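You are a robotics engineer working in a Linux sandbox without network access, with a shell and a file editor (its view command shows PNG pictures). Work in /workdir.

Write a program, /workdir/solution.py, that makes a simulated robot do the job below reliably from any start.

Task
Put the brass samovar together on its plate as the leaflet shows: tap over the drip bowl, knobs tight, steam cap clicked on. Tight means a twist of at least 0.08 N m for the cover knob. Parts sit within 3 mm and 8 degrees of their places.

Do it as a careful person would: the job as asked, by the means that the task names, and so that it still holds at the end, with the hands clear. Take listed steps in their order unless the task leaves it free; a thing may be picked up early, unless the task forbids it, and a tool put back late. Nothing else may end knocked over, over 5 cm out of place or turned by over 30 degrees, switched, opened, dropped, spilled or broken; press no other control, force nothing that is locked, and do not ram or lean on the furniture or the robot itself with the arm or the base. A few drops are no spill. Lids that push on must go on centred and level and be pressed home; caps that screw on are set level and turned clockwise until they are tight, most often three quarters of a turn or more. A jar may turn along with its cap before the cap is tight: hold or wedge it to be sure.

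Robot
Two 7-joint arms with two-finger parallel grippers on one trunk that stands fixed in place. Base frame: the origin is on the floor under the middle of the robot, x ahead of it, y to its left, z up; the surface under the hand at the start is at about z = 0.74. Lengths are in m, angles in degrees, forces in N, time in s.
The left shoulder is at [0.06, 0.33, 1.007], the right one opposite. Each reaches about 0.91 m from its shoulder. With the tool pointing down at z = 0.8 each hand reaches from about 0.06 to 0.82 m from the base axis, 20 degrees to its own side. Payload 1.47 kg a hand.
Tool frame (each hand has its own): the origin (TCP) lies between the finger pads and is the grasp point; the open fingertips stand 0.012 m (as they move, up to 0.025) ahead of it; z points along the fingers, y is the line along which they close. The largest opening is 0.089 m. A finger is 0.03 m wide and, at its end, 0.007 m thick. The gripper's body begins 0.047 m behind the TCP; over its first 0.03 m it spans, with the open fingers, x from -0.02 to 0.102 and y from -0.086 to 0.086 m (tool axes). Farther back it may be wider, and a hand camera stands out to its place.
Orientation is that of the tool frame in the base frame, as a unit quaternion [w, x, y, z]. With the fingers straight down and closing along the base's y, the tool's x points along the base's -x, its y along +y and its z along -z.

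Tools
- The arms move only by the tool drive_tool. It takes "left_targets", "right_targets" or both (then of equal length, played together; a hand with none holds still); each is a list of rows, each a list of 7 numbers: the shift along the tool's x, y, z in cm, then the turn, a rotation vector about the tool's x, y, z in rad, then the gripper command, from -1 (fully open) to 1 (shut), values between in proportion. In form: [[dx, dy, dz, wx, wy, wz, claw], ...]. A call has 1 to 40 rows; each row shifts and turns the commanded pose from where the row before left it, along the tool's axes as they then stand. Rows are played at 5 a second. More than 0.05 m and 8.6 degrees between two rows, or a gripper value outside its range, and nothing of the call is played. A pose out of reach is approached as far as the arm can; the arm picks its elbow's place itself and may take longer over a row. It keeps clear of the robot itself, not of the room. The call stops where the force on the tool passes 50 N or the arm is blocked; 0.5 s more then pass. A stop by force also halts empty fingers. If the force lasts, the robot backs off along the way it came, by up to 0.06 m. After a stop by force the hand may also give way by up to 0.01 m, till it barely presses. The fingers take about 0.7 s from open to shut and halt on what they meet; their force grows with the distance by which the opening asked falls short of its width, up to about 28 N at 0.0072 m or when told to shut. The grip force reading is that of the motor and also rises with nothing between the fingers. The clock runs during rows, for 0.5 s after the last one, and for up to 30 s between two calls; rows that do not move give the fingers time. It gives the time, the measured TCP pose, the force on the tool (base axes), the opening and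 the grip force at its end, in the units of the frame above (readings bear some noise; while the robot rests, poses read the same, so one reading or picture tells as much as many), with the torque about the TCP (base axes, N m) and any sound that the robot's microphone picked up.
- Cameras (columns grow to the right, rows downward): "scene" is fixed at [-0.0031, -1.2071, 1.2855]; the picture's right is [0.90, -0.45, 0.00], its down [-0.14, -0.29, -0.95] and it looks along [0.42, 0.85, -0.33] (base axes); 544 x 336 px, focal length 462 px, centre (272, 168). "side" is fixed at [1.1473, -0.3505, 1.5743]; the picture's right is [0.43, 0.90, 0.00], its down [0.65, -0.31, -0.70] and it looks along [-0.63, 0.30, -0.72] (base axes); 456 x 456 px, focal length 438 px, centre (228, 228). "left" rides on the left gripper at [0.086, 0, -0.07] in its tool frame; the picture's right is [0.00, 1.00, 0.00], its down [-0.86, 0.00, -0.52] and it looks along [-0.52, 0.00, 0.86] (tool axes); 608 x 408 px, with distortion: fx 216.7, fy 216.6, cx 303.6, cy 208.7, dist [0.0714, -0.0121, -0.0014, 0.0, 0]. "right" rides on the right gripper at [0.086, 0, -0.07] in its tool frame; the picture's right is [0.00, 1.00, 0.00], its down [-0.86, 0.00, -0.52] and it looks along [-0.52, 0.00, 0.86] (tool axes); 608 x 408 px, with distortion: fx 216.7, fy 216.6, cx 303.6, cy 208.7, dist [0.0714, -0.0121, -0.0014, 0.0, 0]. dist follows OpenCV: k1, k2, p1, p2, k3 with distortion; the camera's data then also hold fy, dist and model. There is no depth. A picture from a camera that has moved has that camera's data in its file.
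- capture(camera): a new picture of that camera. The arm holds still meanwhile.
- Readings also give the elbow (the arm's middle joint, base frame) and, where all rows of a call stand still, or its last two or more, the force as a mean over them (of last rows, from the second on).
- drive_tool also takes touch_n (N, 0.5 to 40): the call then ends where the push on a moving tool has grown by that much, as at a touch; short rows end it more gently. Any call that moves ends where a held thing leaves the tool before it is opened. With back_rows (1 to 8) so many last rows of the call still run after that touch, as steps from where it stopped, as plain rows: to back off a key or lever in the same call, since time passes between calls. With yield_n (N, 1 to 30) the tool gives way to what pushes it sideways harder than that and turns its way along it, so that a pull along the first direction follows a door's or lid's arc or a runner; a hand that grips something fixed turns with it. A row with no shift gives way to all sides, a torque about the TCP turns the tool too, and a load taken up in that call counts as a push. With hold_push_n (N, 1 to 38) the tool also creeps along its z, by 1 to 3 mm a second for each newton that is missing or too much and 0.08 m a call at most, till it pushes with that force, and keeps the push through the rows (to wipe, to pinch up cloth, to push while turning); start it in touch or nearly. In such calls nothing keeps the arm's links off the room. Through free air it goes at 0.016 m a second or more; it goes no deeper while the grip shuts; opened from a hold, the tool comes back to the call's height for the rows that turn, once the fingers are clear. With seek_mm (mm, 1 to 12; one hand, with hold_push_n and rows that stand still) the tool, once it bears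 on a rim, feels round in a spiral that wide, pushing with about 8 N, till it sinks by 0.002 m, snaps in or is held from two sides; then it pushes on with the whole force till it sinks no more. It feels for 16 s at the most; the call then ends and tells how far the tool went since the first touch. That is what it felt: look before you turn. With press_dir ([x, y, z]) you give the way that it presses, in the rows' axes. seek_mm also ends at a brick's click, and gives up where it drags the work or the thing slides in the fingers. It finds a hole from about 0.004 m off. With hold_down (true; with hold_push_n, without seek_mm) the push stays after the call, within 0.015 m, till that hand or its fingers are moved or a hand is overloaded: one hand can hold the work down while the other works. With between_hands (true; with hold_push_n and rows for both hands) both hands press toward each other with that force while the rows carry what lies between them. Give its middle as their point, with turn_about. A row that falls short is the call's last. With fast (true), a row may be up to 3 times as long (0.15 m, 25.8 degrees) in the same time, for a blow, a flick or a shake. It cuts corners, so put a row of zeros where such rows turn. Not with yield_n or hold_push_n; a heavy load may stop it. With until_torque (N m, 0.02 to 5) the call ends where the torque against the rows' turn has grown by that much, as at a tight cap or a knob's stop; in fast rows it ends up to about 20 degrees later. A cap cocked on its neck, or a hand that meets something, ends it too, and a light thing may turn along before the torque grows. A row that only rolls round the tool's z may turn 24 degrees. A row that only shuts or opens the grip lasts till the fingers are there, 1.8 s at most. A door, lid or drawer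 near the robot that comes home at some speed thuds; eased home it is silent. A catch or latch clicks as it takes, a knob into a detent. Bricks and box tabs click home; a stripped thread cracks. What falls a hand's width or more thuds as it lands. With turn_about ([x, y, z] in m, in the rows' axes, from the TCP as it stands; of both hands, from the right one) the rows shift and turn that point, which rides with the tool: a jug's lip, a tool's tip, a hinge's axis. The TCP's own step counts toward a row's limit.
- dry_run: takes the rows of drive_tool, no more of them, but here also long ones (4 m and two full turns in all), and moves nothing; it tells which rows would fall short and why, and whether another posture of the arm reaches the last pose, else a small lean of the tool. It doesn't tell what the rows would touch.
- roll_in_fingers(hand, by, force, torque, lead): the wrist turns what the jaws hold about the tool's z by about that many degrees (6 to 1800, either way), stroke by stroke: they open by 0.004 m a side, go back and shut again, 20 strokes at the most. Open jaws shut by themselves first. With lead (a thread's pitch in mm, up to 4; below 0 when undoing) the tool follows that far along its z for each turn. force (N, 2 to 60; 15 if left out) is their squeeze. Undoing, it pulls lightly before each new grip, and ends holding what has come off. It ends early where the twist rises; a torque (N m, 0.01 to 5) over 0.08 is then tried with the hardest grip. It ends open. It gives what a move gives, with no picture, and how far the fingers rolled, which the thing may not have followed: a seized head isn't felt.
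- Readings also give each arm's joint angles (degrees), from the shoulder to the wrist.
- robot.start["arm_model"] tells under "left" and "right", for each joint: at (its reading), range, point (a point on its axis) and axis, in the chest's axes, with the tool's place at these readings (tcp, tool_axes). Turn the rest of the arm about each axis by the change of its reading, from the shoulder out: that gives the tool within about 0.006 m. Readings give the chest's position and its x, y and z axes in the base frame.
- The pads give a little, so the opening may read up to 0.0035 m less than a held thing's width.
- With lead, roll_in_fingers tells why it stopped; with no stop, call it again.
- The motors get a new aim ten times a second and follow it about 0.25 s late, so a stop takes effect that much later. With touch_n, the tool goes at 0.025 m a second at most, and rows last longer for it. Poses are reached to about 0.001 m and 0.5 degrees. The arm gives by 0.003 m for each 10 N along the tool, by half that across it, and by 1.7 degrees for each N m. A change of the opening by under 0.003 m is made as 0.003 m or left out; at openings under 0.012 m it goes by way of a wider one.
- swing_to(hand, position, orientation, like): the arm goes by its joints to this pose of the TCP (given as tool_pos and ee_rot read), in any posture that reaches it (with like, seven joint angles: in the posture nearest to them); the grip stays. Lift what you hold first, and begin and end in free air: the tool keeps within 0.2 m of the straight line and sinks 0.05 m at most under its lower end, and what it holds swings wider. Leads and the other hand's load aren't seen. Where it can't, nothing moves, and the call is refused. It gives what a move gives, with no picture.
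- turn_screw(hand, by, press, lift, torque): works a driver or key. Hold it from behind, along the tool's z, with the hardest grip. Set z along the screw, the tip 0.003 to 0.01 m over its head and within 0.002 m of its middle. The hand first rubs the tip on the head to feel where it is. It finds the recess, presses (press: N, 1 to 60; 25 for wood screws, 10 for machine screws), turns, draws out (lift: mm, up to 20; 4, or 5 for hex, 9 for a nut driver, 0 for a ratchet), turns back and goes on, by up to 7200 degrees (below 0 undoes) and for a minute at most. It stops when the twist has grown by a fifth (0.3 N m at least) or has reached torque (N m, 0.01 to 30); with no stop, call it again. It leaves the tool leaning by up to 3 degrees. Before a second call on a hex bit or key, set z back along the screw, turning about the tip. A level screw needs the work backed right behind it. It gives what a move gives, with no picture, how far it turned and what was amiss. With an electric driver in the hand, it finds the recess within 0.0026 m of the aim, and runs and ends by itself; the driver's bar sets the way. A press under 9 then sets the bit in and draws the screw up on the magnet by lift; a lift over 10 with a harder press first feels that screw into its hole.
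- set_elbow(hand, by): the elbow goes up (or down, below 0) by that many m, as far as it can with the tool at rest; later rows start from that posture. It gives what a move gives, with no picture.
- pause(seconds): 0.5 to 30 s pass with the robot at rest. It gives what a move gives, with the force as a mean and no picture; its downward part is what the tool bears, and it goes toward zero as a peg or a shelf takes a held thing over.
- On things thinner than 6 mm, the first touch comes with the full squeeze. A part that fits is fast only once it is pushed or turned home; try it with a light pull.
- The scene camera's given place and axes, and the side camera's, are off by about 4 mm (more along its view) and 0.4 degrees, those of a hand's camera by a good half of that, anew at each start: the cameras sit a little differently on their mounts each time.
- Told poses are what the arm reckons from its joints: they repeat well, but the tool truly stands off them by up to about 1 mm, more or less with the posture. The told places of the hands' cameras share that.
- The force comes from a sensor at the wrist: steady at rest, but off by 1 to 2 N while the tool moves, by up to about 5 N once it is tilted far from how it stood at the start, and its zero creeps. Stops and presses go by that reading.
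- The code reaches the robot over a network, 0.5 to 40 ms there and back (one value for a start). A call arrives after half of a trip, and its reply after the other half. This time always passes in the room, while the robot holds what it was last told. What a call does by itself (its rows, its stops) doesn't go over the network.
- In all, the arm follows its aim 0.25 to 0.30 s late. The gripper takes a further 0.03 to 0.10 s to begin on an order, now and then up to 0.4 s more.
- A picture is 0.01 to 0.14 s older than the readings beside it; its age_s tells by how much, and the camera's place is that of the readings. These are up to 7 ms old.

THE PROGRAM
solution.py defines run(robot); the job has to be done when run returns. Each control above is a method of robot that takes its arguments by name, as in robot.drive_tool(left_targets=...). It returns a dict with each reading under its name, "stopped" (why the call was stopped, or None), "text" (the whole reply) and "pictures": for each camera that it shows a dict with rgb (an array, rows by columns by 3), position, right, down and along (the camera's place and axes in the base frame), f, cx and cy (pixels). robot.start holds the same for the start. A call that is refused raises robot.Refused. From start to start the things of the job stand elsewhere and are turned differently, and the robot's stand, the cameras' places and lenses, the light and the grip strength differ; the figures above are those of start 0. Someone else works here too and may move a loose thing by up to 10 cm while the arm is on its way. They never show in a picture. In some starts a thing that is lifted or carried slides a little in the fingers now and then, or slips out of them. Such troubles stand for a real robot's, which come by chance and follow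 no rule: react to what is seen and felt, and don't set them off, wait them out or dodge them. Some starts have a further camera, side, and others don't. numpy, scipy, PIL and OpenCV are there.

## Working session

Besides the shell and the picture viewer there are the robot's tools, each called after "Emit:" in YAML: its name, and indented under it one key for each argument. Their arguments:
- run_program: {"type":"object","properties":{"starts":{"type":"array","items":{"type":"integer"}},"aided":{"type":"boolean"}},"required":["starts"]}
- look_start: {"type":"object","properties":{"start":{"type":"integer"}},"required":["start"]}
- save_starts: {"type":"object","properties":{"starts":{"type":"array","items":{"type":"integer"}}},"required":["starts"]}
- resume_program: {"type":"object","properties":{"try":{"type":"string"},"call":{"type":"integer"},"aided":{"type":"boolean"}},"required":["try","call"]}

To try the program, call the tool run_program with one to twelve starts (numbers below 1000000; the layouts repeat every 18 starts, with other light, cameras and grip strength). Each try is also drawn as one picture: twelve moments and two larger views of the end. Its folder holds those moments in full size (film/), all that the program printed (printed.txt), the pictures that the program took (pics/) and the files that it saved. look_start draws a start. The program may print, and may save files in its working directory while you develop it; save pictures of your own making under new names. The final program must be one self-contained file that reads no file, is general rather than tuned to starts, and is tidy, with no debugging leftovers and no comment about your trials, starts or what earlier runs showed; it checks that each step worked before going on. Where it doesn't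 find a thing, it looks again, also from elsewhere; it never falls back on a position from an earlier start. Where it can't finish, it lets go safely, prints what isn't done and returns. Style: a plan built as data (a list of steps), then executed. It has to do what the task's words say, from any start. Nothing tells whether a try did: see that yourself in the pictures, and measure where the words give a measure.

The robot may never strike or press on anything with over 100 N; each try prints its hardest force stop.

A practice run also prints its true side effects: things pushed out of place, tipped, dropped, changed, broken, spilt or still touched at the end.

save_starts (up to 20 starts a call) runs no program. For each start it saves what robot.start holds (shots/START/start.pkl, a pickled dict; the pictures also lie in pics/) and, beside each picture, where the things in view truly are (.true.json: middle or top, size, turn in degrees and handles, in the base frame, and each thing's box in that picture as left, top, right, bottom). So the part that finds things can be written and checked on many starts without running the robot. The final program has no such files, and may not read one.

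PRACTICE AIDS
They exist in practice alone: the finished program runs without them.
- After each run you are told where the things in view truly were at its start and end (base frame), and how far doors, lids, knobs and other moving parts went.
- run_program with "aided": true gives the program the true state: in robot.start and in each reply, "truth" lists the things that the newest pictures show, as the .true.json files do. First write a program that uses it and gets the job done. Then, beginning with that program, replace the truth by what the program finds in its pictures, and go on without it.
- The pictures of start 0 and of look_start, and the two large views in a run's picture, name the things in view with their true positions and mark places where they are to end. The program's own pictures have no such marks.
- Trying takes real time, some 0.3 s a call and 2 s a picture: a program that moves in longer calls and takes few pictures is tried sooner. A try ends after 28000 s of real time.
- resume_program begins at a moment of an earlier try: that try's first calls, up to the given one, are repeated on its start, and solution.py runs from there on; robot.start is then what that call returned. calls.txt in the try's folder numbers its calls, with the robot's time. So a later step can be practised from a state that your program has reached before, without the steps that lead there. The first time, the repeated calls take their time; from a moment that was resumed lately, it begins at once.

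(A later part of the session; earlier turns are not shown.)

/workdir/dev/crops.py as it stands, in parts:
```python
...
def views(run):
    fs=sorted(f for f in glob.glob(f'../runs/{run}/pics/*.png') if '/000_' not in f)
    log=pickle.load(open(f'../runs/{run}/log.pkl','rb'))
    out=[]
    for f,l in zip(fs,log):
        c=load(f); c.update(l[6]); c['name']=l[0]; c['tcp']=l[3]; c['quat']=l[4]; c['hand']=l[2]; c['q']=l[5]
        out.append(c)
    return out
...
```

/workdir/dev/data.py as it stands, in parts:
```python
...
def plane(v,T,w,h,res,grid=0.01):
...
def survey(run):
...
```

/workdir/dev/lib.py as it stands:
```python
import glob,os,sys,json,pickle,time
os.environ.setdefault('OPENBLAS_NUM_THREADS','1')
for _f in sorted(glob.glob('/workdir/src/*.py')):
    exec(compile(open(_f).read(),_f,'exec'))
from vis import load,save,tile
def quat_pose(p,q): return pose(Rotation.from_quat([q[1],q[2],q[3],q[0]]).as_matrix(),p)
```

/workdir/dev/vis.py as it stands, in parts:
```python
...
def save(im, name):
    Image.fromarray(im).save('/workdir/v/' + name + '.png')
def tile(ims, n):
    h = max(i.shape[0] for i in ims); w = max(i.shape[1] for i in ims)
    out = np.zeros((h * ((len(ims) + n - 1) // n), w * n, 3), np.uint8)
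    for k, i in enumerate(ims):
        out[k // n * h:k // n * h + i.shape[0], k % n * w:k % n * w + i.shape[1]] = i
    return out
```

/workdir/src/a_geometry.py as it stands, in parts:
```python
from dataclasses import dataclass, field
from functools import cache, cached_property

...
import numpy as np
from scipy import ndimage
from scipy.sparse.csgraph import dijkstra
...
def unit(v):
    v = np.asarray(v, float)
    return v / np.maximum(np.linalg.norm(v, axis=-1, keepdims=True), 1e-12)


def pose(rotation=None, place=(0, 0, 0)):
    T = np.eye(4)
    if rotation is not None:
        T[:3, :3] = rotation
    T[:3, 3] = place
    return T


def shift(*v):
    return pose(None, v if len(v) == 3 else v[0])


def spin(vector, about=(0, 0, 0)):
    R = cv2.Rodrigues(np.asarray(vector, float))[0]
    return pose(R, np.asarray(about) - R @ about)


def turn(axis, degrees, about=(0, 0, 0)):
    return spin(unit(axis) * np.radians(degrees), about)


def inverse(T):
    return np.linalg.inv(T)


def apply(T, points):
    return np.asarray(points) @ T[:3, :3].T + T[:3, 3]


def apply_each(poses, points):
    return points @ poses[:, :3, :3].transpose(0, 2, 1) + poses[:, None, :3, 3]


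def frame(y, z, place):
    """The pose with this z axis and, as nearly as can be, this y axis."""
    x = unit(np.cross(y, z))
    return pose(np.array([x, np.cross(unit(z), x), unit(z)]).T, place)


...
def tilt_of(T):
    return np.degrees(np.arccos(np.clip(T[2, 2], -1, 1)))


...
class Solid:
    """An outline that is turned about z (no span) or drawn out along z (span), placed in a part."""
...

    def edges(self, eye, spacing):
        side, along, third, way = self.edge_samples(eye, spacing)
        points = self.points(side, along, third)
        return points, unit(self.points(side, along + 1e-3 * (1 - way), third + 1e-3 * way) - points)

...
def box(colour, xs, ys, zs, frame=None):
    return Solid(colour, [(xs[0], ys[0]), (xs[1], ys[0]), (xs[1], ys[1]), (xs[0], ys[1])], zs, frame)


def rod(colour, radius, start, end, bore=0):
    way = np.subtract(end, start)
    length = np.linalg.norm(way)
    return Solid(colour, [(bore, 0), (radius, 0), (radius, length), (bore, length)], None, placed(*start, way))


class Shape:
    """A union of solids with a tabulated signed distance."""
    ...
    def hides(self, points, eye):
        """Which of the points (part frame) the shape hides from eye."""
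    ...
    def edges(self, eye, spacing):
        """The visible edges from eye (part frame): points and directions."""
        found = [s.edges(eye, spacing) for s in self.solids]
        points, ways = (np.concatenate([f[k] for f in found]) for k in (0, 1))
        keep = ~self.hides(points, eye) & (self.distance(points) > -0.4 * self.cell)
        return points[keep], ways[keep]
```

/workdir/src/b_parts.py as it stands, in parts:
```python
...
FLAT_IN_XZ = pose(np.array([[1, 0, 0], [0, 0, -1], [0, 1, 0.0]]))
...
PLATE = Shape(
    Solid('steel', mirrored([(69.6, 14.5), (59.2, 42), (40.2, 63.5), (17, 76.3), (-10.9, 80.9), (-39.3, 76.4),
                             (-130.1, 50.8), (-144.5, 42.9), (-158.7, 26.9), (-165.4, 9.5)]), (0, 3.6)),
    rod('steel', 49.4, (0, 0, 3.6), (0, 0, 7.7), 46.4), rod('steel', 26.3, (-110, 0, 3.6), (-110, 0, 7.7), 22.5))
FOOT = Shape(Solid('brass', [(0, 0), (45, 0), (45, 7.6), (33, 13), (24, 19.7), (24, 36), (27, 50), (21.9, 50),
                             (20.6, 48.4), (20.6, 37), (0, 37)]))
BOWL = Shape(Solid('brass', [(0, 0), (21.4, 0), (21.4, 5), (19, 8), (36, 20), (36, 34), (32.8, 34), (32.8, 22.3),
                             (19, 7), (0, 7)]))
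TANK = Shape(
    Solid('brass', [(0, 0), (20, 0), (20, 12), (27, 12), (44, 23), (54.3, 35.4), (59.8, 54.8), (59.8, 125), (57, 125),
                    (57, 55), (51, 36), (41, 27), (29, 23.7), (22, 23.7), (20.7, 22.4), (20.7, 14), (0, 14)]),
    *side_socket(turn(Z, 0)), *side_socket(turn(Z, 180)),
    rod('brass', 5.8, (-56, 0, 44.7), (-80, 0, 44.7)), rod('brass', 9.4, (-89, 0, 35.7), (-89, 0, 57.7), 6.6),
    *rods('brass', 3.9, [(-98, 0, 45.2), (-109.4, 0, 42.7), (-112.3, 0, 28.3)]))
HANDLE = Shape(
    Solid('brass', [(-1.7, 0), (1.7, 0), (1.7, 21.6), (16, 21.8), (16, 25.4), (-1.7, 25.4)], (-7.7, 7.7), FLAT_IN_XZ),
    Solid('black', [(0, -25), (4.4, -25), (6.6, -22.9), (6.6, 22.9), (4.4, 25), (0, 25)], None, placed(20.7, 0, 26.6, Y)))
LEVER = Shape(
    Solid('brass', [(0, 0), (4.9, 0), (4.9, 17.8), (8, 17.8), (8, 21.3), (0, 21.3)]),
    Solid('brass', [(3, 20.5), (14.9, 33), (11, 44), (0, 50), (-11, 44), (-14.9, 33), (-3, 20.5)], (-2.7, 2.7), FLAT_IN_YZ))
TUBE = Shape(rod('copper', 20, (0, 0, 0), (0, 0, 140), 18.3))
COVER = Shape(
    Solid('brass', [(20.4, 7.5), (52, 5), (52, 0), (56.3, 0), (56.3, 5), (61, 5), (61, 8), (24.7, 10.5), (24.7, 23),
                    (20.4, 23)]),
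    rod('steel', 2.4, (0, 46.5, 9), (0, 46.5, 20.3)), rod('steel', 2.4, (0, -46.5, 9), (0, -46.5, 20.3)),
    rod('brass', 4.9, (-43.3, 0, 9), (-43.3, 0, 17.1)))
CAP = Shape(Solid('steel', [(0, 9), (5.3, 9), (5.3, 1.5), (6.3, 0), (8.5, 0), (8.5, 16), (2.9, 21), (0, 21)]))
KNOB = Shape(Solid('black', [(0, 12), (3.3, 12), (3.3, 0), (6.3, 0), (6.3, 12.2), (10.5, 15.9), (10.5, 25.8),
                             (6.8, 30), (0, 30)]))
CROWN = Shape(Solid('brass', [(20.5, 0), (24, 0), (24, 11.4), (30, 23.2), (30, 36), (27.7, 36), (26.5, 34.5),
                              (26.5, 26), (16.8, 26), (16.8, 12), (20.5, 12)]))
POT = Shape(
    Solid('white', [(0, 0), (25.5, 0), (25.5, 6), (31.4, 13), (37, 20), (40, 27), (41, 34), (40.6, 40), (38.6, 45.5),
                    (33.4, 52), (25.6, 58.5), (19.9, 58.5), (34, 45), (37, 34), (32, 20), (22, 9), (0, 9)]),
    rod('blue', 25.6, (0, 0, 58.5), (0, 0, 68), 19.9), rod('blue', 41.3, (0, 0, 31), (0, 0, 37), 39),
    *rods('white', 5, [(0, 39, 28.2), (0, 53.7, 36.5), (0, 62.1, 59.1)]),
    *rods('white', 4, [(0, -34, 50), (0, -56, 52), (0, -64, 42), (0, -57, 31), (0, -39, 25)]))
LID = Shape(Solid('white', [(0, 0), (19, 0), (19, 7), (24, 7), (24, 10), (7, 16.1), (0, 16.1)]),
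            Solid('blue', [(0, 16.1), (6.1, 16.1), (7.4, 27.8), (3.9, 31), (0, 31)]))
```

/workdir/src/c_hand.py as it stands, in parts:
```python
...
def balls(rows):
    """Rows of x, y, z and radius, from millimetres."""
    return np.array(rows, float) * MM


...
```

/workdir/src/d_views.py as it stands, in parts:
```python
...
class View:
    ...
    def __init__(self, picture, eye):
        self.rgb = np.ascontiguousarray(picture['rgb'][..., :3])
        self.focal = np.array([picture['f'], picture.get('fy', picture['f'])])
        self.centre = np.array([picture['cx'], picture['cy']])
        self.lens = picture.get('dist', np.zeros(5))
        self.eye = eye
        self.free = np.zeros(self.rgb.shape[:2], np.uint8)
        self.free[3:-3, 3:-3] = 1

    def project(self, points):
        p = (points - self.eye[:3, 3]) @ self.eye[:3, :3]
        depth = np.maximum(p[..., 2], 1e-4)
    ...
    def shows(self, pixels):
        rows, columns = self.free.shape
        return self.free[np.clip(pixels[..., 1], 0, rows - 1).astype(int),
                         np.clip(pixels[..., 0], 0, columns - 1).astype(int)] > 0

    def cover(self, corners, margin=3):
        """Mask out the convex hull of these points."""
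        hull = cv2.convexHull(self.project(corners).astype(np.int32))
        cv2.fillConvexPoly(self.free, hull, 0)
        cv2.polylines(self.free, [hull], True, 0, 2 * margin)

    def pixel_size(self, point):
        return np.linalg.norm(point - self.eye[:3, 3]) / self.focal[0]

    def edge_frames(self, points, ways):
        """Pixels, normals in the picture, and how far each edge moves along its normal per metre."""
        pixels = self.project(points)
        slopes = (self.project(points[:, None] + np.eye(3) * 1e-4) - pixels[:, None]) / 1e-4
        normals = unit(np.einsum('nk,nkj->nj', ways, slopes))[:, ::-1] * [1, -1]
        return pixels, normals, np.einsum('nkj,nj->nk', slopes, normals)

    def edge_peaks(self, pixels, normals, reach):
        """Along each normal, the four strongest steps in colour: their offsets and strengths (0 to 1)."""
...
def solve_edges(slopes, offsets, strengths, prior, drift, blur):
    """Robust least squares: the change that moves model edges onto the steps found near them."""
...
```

View /workdir/v/o1.png

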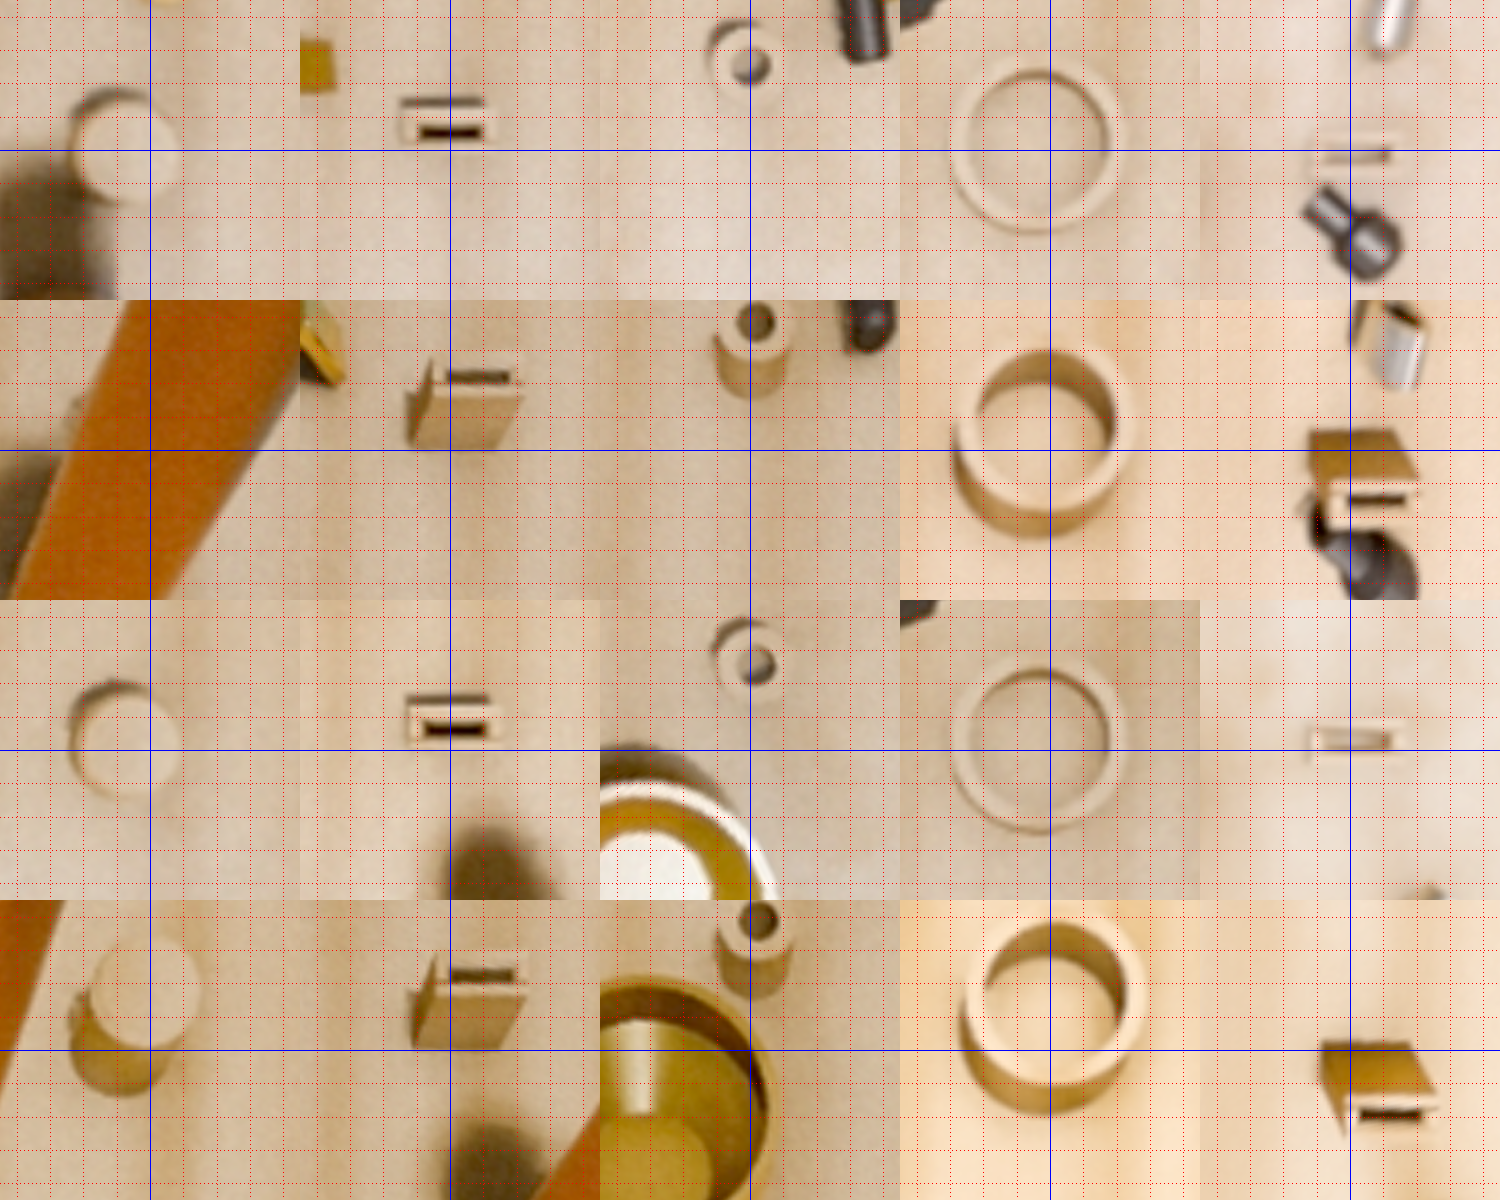

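```bash
cd /workdir/src && cat >> b_parts.py <<'E'
BOARD = Shape(box('wood', (-170, 170), (-440, 440), (-12, 0)),
              box('wood', (-13, 13), (384, 394), (0, 19)), box('wood', (-13, 13), (-394, -384), (0, 19)),
              rod('wood', 16.5, (100, 380, 0), (100, 380, 15)), rod('wood', 11, (-100, 380, 0), (-100, 380, 17)),
              rod('wood', 26, (85, 217, 0), (85, 217, 9), 21))
LEAFLET = Shape(Solid('white', [(-96, 0), (96, 0), (56, 265)], (-210, 210), FLAT_IN_XZ))
PAD = Shape(box('black', (-15, 15), (0, 7.3), (-12, 0)), box('black', (-15.5, 15.5), (0, 13), (-45, -11)),
            box('black', (-10, 10), (1, 24), (-70, -45)))


@dataclass(eq=False)
class Kind:
    """A sort of thing. turns: how many alike ways it has about its own z (0: any);
    tilts: the leans about its y in which it may lie; body: so many of its first solids are round about z."""
    name: str
    shape: Shape
    turns: int
    tilts: tuple = (0,)
    body: int = 0
    holds: tuple = ()

    def __post_init__(self):
        self.outlines = {}

    @cached_property
    def skin(self):
        return self.shape.skin(max(0.004, self.shape.radius / 7))[0]

    @cached_property
    def rests(self):
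        """The orientations in which to look for it."""
        found = []
        for tilt in self.tilts:
            period = 360 if tilt % 180 else 15 if self.body or not self.turns else 360 // self.turns
            found += [turn(Z, yaw) @ turn(Y, tilt) for yaw in range(0, period, 15 if self.shape.radius < 0.1 else 8)]
        return np.array(found)

    def outline(self, number):
        """Sixty-four of its edge points and their directions, as seen from this one of the COMPASS directions."""
        if number not in self.outlines:
            eye = self.shape.middle + COMPASS[number] * (0.25 + self.shape.radius)
            points, ways = self.shape.edges(eye, self.shape.radius / 14, slice(self.body or None))
            length = np.cumsum(np.linalg.norm(np.cross(ways, COMPASS[number]), axis=1))
            chosen = np.searchsorted(length, (np.arange(64) + 0.5) / 64 * length[-1])
            self.outlines[number] = points[chosen], ways[chosen]
        return self.outlines[number]


def spread_directions(count):
    height = 1 - (2 * np.arange(count) + 1) / count
    angle = np.arange(count) * np.pi * (3 - np.sqrt(5))
    return np.c_[np.sqrt(1 - height ** 2) * np.array([np.cos(angle), np.sin(angle)]).T.T.T, height] \
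        if False else np.stack([np.sqrt(1 - height ** 2) * np.cos(angle), np.sqrt(1 - height ** 2) * np.sin(angle), height], 1)


COMPASS = spread_directions(200)


@dataclass(eq=False)
class Thing:
    name: str
    kind: Kind
    at: np.ndarray = None

    @property
    def middle(self):
        return apply(self.at, self.kind.shape.middle)


KINDS = {kind.name: kind for kind in (
    Kind('board', BOARD, 1),
    Kind('leaflet', LEAFLET, 1),
    Kind('pad', PAD, 1),
    Kind('plate', PLATE, 1),
    Kind('foot', FOOT, 0, (0, 113, 180)),
    Kind('bowl', BOWL, 0, (0, 30, 180)),
    Kind('tank', TANK, 1, (0, 43, 90), 1),
    Kind('handle', HANDLE, 1, (0, 22, 43, 63, 90, 120, 145, 160, 200, 270, 325)),
    Kind('lever', LEVER, 2, (0, 85)),
    Kind('tube', TUBE, 0, (0, 90)),
    Kind('cover', COVER, 1, (0, 160), 1),
    Kind('cap', CAP, 0, (0, 90, 130)),
    Kind('knob', KNOB, 0, (0, 70, 90, 130, 180)),
    Kind('crown', CROWN, 0, (0, 29, 80, 180)),
    Kind('pot', POT, 1, (0, 45, 100), 3),
    Kind('lid', LID, 0, (0, 25, 130)))}
E
python3 - <<'E'
s=open('b_parts.py').read()
a=s.index("    return np.c_[np.sqrt(1 - height"); b=s.index("\n\nCOMPASS =")
s=s[:a]+"    width = np.sqrt(1 - height ** 2)\n    return np.stack([width * np.cos(angle), width * np.sin(angle), height], 1)\n"+s[b:]
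open('b_parts.py','w').write(s)
s=open('a_geometry.py').read()
s=s.replace('''    def edges(self, eye, spacing):
        """The visible edges from eye (part frame): points and directions."""
        found = [s.edges(eye, spacing) for s in self.solids]''','''    def edges(self, eye, spacing, which=slice(None)):
        """The edges of these solids that are seen from eye (part frame): points and directions."""
        found = [s.edges(eye, spacing) for s in self.solids[which]]''')
open('a_geometry.py','w').write(s)
s=open('d_views.py').read()
s=s.replace('''        self.free[3:-3, 3:-3] = 1
''','''        self.free[3:-3, 3:-3] = 1
        self.fingers, self.balls = [], np.zeros((0, 4))
        self.grains = {}
''')
a=s.index("    def cover(self"); b=s.index("    def pixel_size")
s=s[:a]+'''    def sees(self, points, things=()):
        """Which points lie in the picture and are not hidden by the arms or by these things."""
        eye = self.eye[:3, 3]
        seen = self.shows(self.project(points))
        rays, ranges = unit(points - eye), np.linalg.norm(points - eye, axis=1)
        middles = self.balls[:, :3] - eye
        along = np.clip(rays @ middles.T, 0, ranges[:, None])
        seen &= np.all(np.sum(middles ** 2, 1) - 2 * along * (rays @ middles.T) + along ** 2 > self.balls[:, 3] ** 2, 1)
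        for thing in (*self.fingers, *things):
            if seen.any():
                back = inverse(thing.at)
                seen[seen] = ~thing.kind.shape.hides(apply(back, points[seen]), apply(back, eye))
        return seen

    def grain(self, blur):
        """The strength and doubled angle of the edges at each pixel, as two numbers of up to 100."""
        if blur not in self.grains:
            smooth = cv2.GaussianBlur(self.rgb.astype(np.float32), (0, 0), 0.7 + 0.3 * blur)
            level = cv2.GaussianBlur(smooth.mean(2), (0, 0), 2) + 30
            across, down = (cv2.Sobel(smooth, -1, k, 1 - k) / (8 * level[..., None]) for k in (1, 0))
            tensor = np.dstack([(across ** 2 - down ** 2).sum(2), (2 * across * down).sum(2)])
            tensor /= np.linalg.norm(tensor, axis=2, keepdims=True) + (0.06 / (1 + 0.3 * blur)) ** 2
            if blur:
                tensor = cv2.GaussianBlur(tensor, (0, 0), 0.7 * blur)
            self.grains[blur] = np.round(100 * tensor).astype(np.int8).reshape(-1, 2)
        return self.grains[blur]

    def agreement(self, pixels, normals, blur):
        """How well the picture's edges at these pixels run across these normals, from -1 to 1."""
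        rows, columns = self.free.shape
        index = np.clip(pixels[..., 1].astype(int), 0, rows - 1) * columns + np.clip(pixels[..., 0].astype(int), 0, columns - 1)
        grain = self.grain(blur)[index]
        a, b = normals[..., 0], normals[..., 1]
        return (grain[..., 0] * (a * a - b * b) + grain[..., 1] * (2 * a * b)) / 100

    def normals(self, points, ways):
        pixels = self.project(points)
        return pixels, unit(self.project(points + ways * 1e-4) - pixels)[..., ::-1] * [1, -1]

'''+s[b:]
open('d_views.py','w').write(s)
E
cat > e_finding.py <<'E'
# ---------------------------------------------------------------- fitting and finding things in pictures

def belief(place=0.02, angle=20.0, axes=np.eye(3)):
    """The spread of a pose (m and degrees, along these axes) as a covariance."""
    spread = np.zeros((6, 6))
    spread[:3, :3] = axes * np.square(place) @ axes.T
    spread[3:, 3:] = axes * np.square(np.radians(angle)) @ axes.T
    return spread


def seen_edges(thing, view, others, which=slice(None), spacing=2.0):
    """The thing's edges that this view shows: points and directions in the base frame."""
    shape = thing.kind.shape
    step = max(spacing * view.pixel_size(thing.middle), shape.radius / 45)
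    points, ways = shape.edges(apply(inverse(thing.at), view.eye[:3, 3]), step, which)
    points, ways = apply(thing.at, points), ways @ thing.at[:3, :3].T
    keep = np.linalg.norm(np.cross(ways, unit(points - view.eye[:3, 3])), axis=1) > 0.3
    keep[keep] = view.sees(points[keep], [t for t in others if t is not thing and t.at is not None])
    return points[keep], ways[keep]


def fit(beliefs, views, others=(), reaches=(6, 4, 3, 2)):
    """Move the things (the keys of beliefs) so that their edges meet those in the views."""
    things = list(beliefs)
    others = [*things, *[t for t in others if t not in beliefs]]
    first_view, first_depth = 6 * len(things), 6 * len(things) + 3 * len(views)
    depths = [np.linalg.norm(t.middle - v.eye[:3, 3]) * 0.0002 / t.kind.shape.radius for t in things for v in views]
    prior = 3 * np.linalg.inv(block_diag(*beliefs.values(), np.eye(3 * len(views)) * 0.0006 ** 2, np.diag(depths) ** 2))
    drift = np.zeros(len(prior))
    for reach in reaches:
        rows = []
        for (i, thing), (j, view) in product(enumerate(things), enumerate(views)):
            points, ways = seen_edges(thing, view, others)
            if len(points) < 4:
                continue
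            ray, depth = unit(thing.middle - view.eye[:3, 3]), first_depth + i * len(views) + j
            own = slice(first_view + 3 * j, first_view + 3 * j + 3)
            pixels, normals, slopes = view.edge_frames(points + drift[own] + ray * drift[depth], ways)
            block = np.zeros((len(points), len(prior)))
            block[:, 6 * i:6 * i + 6] = np.c_[slopes, np.cross(points - thing.middle, slopes)]
            block[:, own], block[:, depth] = slopes, slopes @ ray
            rows.append((block, *view.edge_peaks(pixels, normals, reach)))
        if not rows:
            return
        change = solve_edges(*map(np.concatenate, zip(*rows)), prior, drift, reach / 2)[0]
        drift += change
        for i, thing in enumerate(things):
            thing.at = shift(change[6 * i:6 * i + 3]) @ spin(change[6 * i + 3:6 * i + 6], thing.middle) @ thing.at


def likeness(thing, views, others=(), which=slice(None)):
    """How well the views bear the thing out where it is taken to be: about 0.6 if it is there, 0.1 if not."""
    total, count = 0, 8
    for view in views:
        pixels, normals = view.normals(*seen_edges(thing, view, others, which))
        total, count = total + view.agreement(pixels, normals, 0).sum(), count + len(pixels)
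    return total / count


def spin_about_axis(thing, views, others):
    """Turn a thing with a round body about its axis to where its other solids show best."""
    rest = slice(thing.kind.body, None)
    for angles in (range(0, 360, 6), range(-4, 5, 2)):
        trials = [Thing(thing.name, thing.kind, thing.at @ turn(Z, angle)) for angle in angles]
        others = [t for t in others if t is not thing]
        thing.at = max(trials, key=lambda trial: likeness(trial, views, others, rest)).at


def best_views(views, point, count, others=()):
    """The nearest views that show this point."""
    showing = [v for v in views if v.sees(point + 0.008 * np.r_[np.eye(3), -np.eye(3)], others).mean() > 0.6]
    return sorted(showing, key=lambda v: v.pixel_size(point) * (2 - unit(point - v.eye[:3, 3]) @ v.eye[:3, 2]))[:count]


def scan(kind, views, spot, floors, reach, step, rests=None):
    """Poses of a thing near a spot, on these floors and in each of its rests, by how well its outline shows."""
    rests = kind.rests if rests is None else rests
    lifts = -apply_each(rests, kind.skin - kind.shape.middle)[..., 2].min(1)
    line = np.arange(-round(reach / step), round(reach / step) + 1) * step
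    offsets = np.array([(x, y, z - floors[0]) for x in line for y in line for z in floors if np.hypot(x, y) < reach + step / 2])
    middles = np.c_[np.tile(spot[:2], (len(rests), 1)), floors[0] + lifts]
    total, count = np.zeros((len(rests), len(offsets))), np.full((len(rests), len(offsets)), 30.0)
    for view in views:
        centre = middles.mean(0)
        blur = int(np.clip(round(0.6 * step / view.pixel_size(centre)), 1, 4))
        moves = (view.project(centre + offsets) - view.project(centre)).astype(np.float32)
        numbers = np.argmax(np.einsum('nji,nj->ni', rests[:, :3, :3], view.eye[:3, 3] - middles) @ COMPASS.T, 1)
        for k, number in enumerate(numbers):
            points, ways = kind.outline(number)
            R = rests[k, :3, :3]
            pixels, normals = view.normals((points - kind.shape.middle) @ R.T + middles[k], ways @ R.T)
            shown = view.shows(pixels)
            total[k] += view.agreement(pixels[shown] + moves[:, None], normals[shown], blur).sum(1)
            count[k] += shown.sum()
    scores = total / count
    best = scores.argmax(1)
    return sorted(((scores[k, b], shift(middles[k] + offsets[b]) @ rests[k] @ shift(-kind.shape.middle))
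                   for k, b in enumerate(best)), key=lambda found: -found[0])
E
sed -i 's/^from scipy import ndimage/from scipy import ndimage\nfrom scipy.linalg import block_diag/; s/^from functools import cache, cached_property/from functools import cache, cached_property\nfrom itertools import product/' a_geometry.py
cd ../dev && cat > ov.py <<'E'
from data import *
NAMES={'keyhole plate':'plate','samovar foot':'foot','drip bowl':'bowl','samovar tank':'tank','tap lever':'lever','fire tube':'tube','tank cover':'cover','side handle':'handle','chimney crown':'crown','little teapot':'pot','little teapot top':'lid','cover knob':'knob','steam cap':'cap','samovar parts board':'board','samovar leaflet':'leaflet'}
def overlay(t,v,n=200,margin=1.2,dots=True,others=(),c=None,r=None):
    c=t.middle if c is None else c; r=t.kind.shape.radius*margin if r is None else r
    d=unit(c-v.eye[:3,3]); u=unit(np.cross(d,-v.eye[:3,1])); w=np.cross(u,d)
    F=pose(np.array([u,w,-d]).T,c); res=r*2/n
    im=plane(v,F,n,n,res,0)
    if dots:
      for t in [t]+list(others):
        pts,_=seen_edges(t,v,others,spacing=res*4/v.pixel_size(c)); q=apply(inverse(F),pts); D=np.linalg.norm(c-v.eye[:3,3])
        q=q[:,:2]*(D/(D-q[:,2]))[:,None]/res*[1,-1]+n/2
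        for a,b in q.astype(int):
            if 0<=a<n-1 and 0<=b<n-1: im[b:b+1+(n>250),a:a+1+(n>250)]=(0,60,255) if t.kind.shape.solids[0].colour in('brass','copper') and t.kind.name!='handle' else (255,0,0)
    return im
RUNS=[f'007_start{i}' for i in(0,1,2,5,12,13,14,17)]
E
cat > d1.py <<'E'
from ov import *
out={}; ims=[]
for run in RUNS:
    V,th=survey(run); res=[]; seen=[]; t0=time.time(); line=''
    for t in th:
        n=NAMES.get(t['name']); c=np.array(t['centre'])
        if n in(None,'board','leaflet') or any(n==a and np.linalg.norm(c-b)<.01 for a,b in seen): continue
        seen.append((n,c)); k=KINDS[n]; vs=best_views(V,c,4)
        step=max(.002,k.shape.radius/16)
        f=scan(k,vs,c,[.74,.752],max(.008,k.shape.radius*.25),step); best=None
        for s,T in f[:3]:
            x=Thing(n,k,T); fit({x:belief()},vs)
            if k.body: spin_about_axis(x,vs[:2],[]); fit({x:belief()},vs,reaches=(3,2))
            l=likeness(x,vs)
            if best is None or l>best[0]: best=(l,s,x)
        l,s,x=best; res.append((n,x.at))
        line+=f" {n} {s:.2f} {l:.2f} {np.linalg.norm(x.middle-c)*1000:.1f}mm {tilt_of(x.at)-t['tilt']:.0f}d |"
        if run==RUNS[5] or l<.4: ims.append(overlay(x,vs[0]))
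    out[run]=res; print(run,round(time.time()-t0),line)
pickle.dump(out,open('poses.pkl','wb')); save(tile(ims,7),'o1')
E
python3 d1.py
```

```text
007_start0 12  plate 0.47 0.57 3.9mm 1d | foot 0.56 0.73 0.7mm 0d | bowl 0.66 0.81 0.4mm 0d | tank 0.36 0.63 1.2mm 0d | lever 0.36 0.48 0.3mm 1d | tube 0.61 0.75 3.2mm -1d | cover 0.52 0.65 1.7mm 1d | handle 0.44 0.60 0.8mm -0d | handle 0.47 0.64 2.2mm -1d | crown 0.55 0.67 1.2mm 1d | pot 0.68 0.61 2.2mm 1d | lid 0.68 0.80 1.4mm 0d | knob 0.53 0.50 8.9mm -79d | knob 0.43 0.60 2.5mm 1d | cap 0.31 0.30 4.0mm 45d |
007_start1 8  plate 0.31 0.50 5.0mm 0d | foot 0.53 0.61 5.3mm 1d | bowl 0.44 0.59 2.8mm 1d | tank 0.48 0.65 0.6mm 0d | lever 0.22 0.27 1.0mm 1d | tube 0.52 0.72 1.3mm 0d | cover 0.53 0.65 1.1mm 1d | handle 0.43 0.67 1.3mm 1d | handle 0.39 0.60 0.6mm -1d | crown 0.51 0.62 2.0mm 3d | pot 0.63 0.66 1.6mm 1d | lid 0.41 0.74 1.4mm 0d | knob 0.44 0.58 2.4mm -1d | knob 0.43 0.53 2.1mm -1d | cap 0.33 0.49 1.8mm -1d |
007_start2 7  plate 0.34 0.56 4.3mm 0d | foot 0.54 0.76 1.3mm 0d | bowl 0.67 0.77 1.4mm 0d | tank 0.42 0.68 0.7mm 1d | lever 0.33 0.49 1.3mm 0d | tube 0.59 0.81 1.6mm 0d | cover 0.59 0.68 0.9mm 1d | handle 0.47 0.59 0.8mm -0d | handle 0.43 0.61 6.9mm 3d | crown 0.54 0.66 1.9mm 1d | pot 0.67 0.69 3.2mm 0d | lid 0.42 0.76 1.0mm 0d | knob 0.40 0.43 10.4mm -84d | knob 0.37 0.43 3.2mm 3d | cap 0.33 0.55 2.9mm -2d |
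007_start5 8  plate 0.47 0.57 3.9mm 0d | foot 0.55 0.65 5.1mm 1d | bowl 0.67 0.74 1.0mm 0d | tank 0.56 0.64 1.4mm 0d | lever 0.26 0.49 0.7mm 1d | tube 0.67 0.77 1.8mm -1d | cover 0.59 0.68 1.1mm 1d | handle 0.36 0.58 1.9mm 90d | handle 0.49 0.64 2.1mm 1d | crown 0.53 0.66 1.6mm 3d | pot 0.66 0.66 1.9mm 1d | lid 0.48 0.79 0.9mm 0d | knob 0.46 0.62 11.6mm -81d | knob 0.38 0.53 10.1mm -81d | cap 0.40 0.39 19.7mm -12d |
007_start12 8  plate 0.50 0.59 3.6mm 0d | foot 0.54 0.73 2.8mm 0d | bowl 0.66 0.79 1.6mm 0d | tank 0.54 0.61 2.2mm -0d | lever 0.20 0.48 1.2mm 1d | tube 0.67 0.83 1.3mm 0d | cover 0.60 0.72 0.9mm 1d | handle 0.45 0.61 3.1mm 15d | handle 0.56 0.73 1.5mm 1d | crown 0.57 0.72 1.2mm -0d | pot 0.63 0.68 1.0mm 1d | lid 0.46 0.78 1.4mm 1d | knob 0.44 0.50 9.7mm -80d | knob 0.45 0.59 2.8mm 0d | cap 0.36 0.47 2.4mm -2d |
007_start13 9  plate 0.47 0.55 6.1mm 2d | foot 0.57 0.70 4.6mm 0d | bowl 0.61 0.70 2.3mm 1d | tank 0.40 0.60 1.6mm 0d | lever 0.38 0.50 2.4mm 2d | tube 0.59 0.70 2.8mm 0d | cover 0.60 0.69 0.7mm 1d | handle 0.32 0.55 2.1mm 1d | handle 0.46 0.61 2.2mm -0d | crown 0.57 0.68 0.7mm 1d | pot 0.69 0.72 2.2mm 1d | lid 0.53 0.67 1.7mm -1d | knob 0.49 0.51 11.2mm -87d | knob 0.33 0.43 2.6mm 2d | cap 0.32 0.41 4.3mm -2d |
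007_start14 9  plate 0.33 0.52 3.6mm 0d | foot 0.57 0.70 4.5mm 0d | bowl 0.70 0.83 2.7mm 0d | tank 0.47 0.57 2.2mm 0d | lever 0.34 0.55 2.5mm 1d | tube 0.69 0.82 4.1mm 0d | cover 0.54 0.67 1.3mm 1d | handle 0.33 0.54 3.0mm -1d | handle 0.38 0.66 3.4mm -0d | crown 0.53 0.64 2.3mm 6d | pot 0.63 0.66 1.7mm 1d | lid 0.55 0.73 2.6mm -1d | knob 0.49 0.53 12.4mm -82d | knob 0.56 0.53 8.2mm -79d | cap 0.41 0.51 3.7mm -4d |
007_start17 8  plate 0.33 0.56 2.4mm 0d | foot 0.56 0.71 1.7mm 0d | bowl 0.65 0.78 1.5mm 0d | tank 0.34 0.29 39.2mm 92d | lever 0.23 0.38 1.6mm 1d | tube 0.53 0.77 1.0mm 0d | cover 0.52 0.53 6.2mm 1d | handle 0.50 0.65 1.7mm -1d | handle 0.37 0.60 8.3mm -2d | crown 0.49 0.57 4.5mm 1d | pot 0.51 0.62 5.6mm 1d | lid 0.46 0.66 3.4mm 1d | knob 0.31 0.30 8.6mm -83d | knob 0.29 0.33 11.8mm 87d | cap 0.31 0.40 7.6mm 43d |
```

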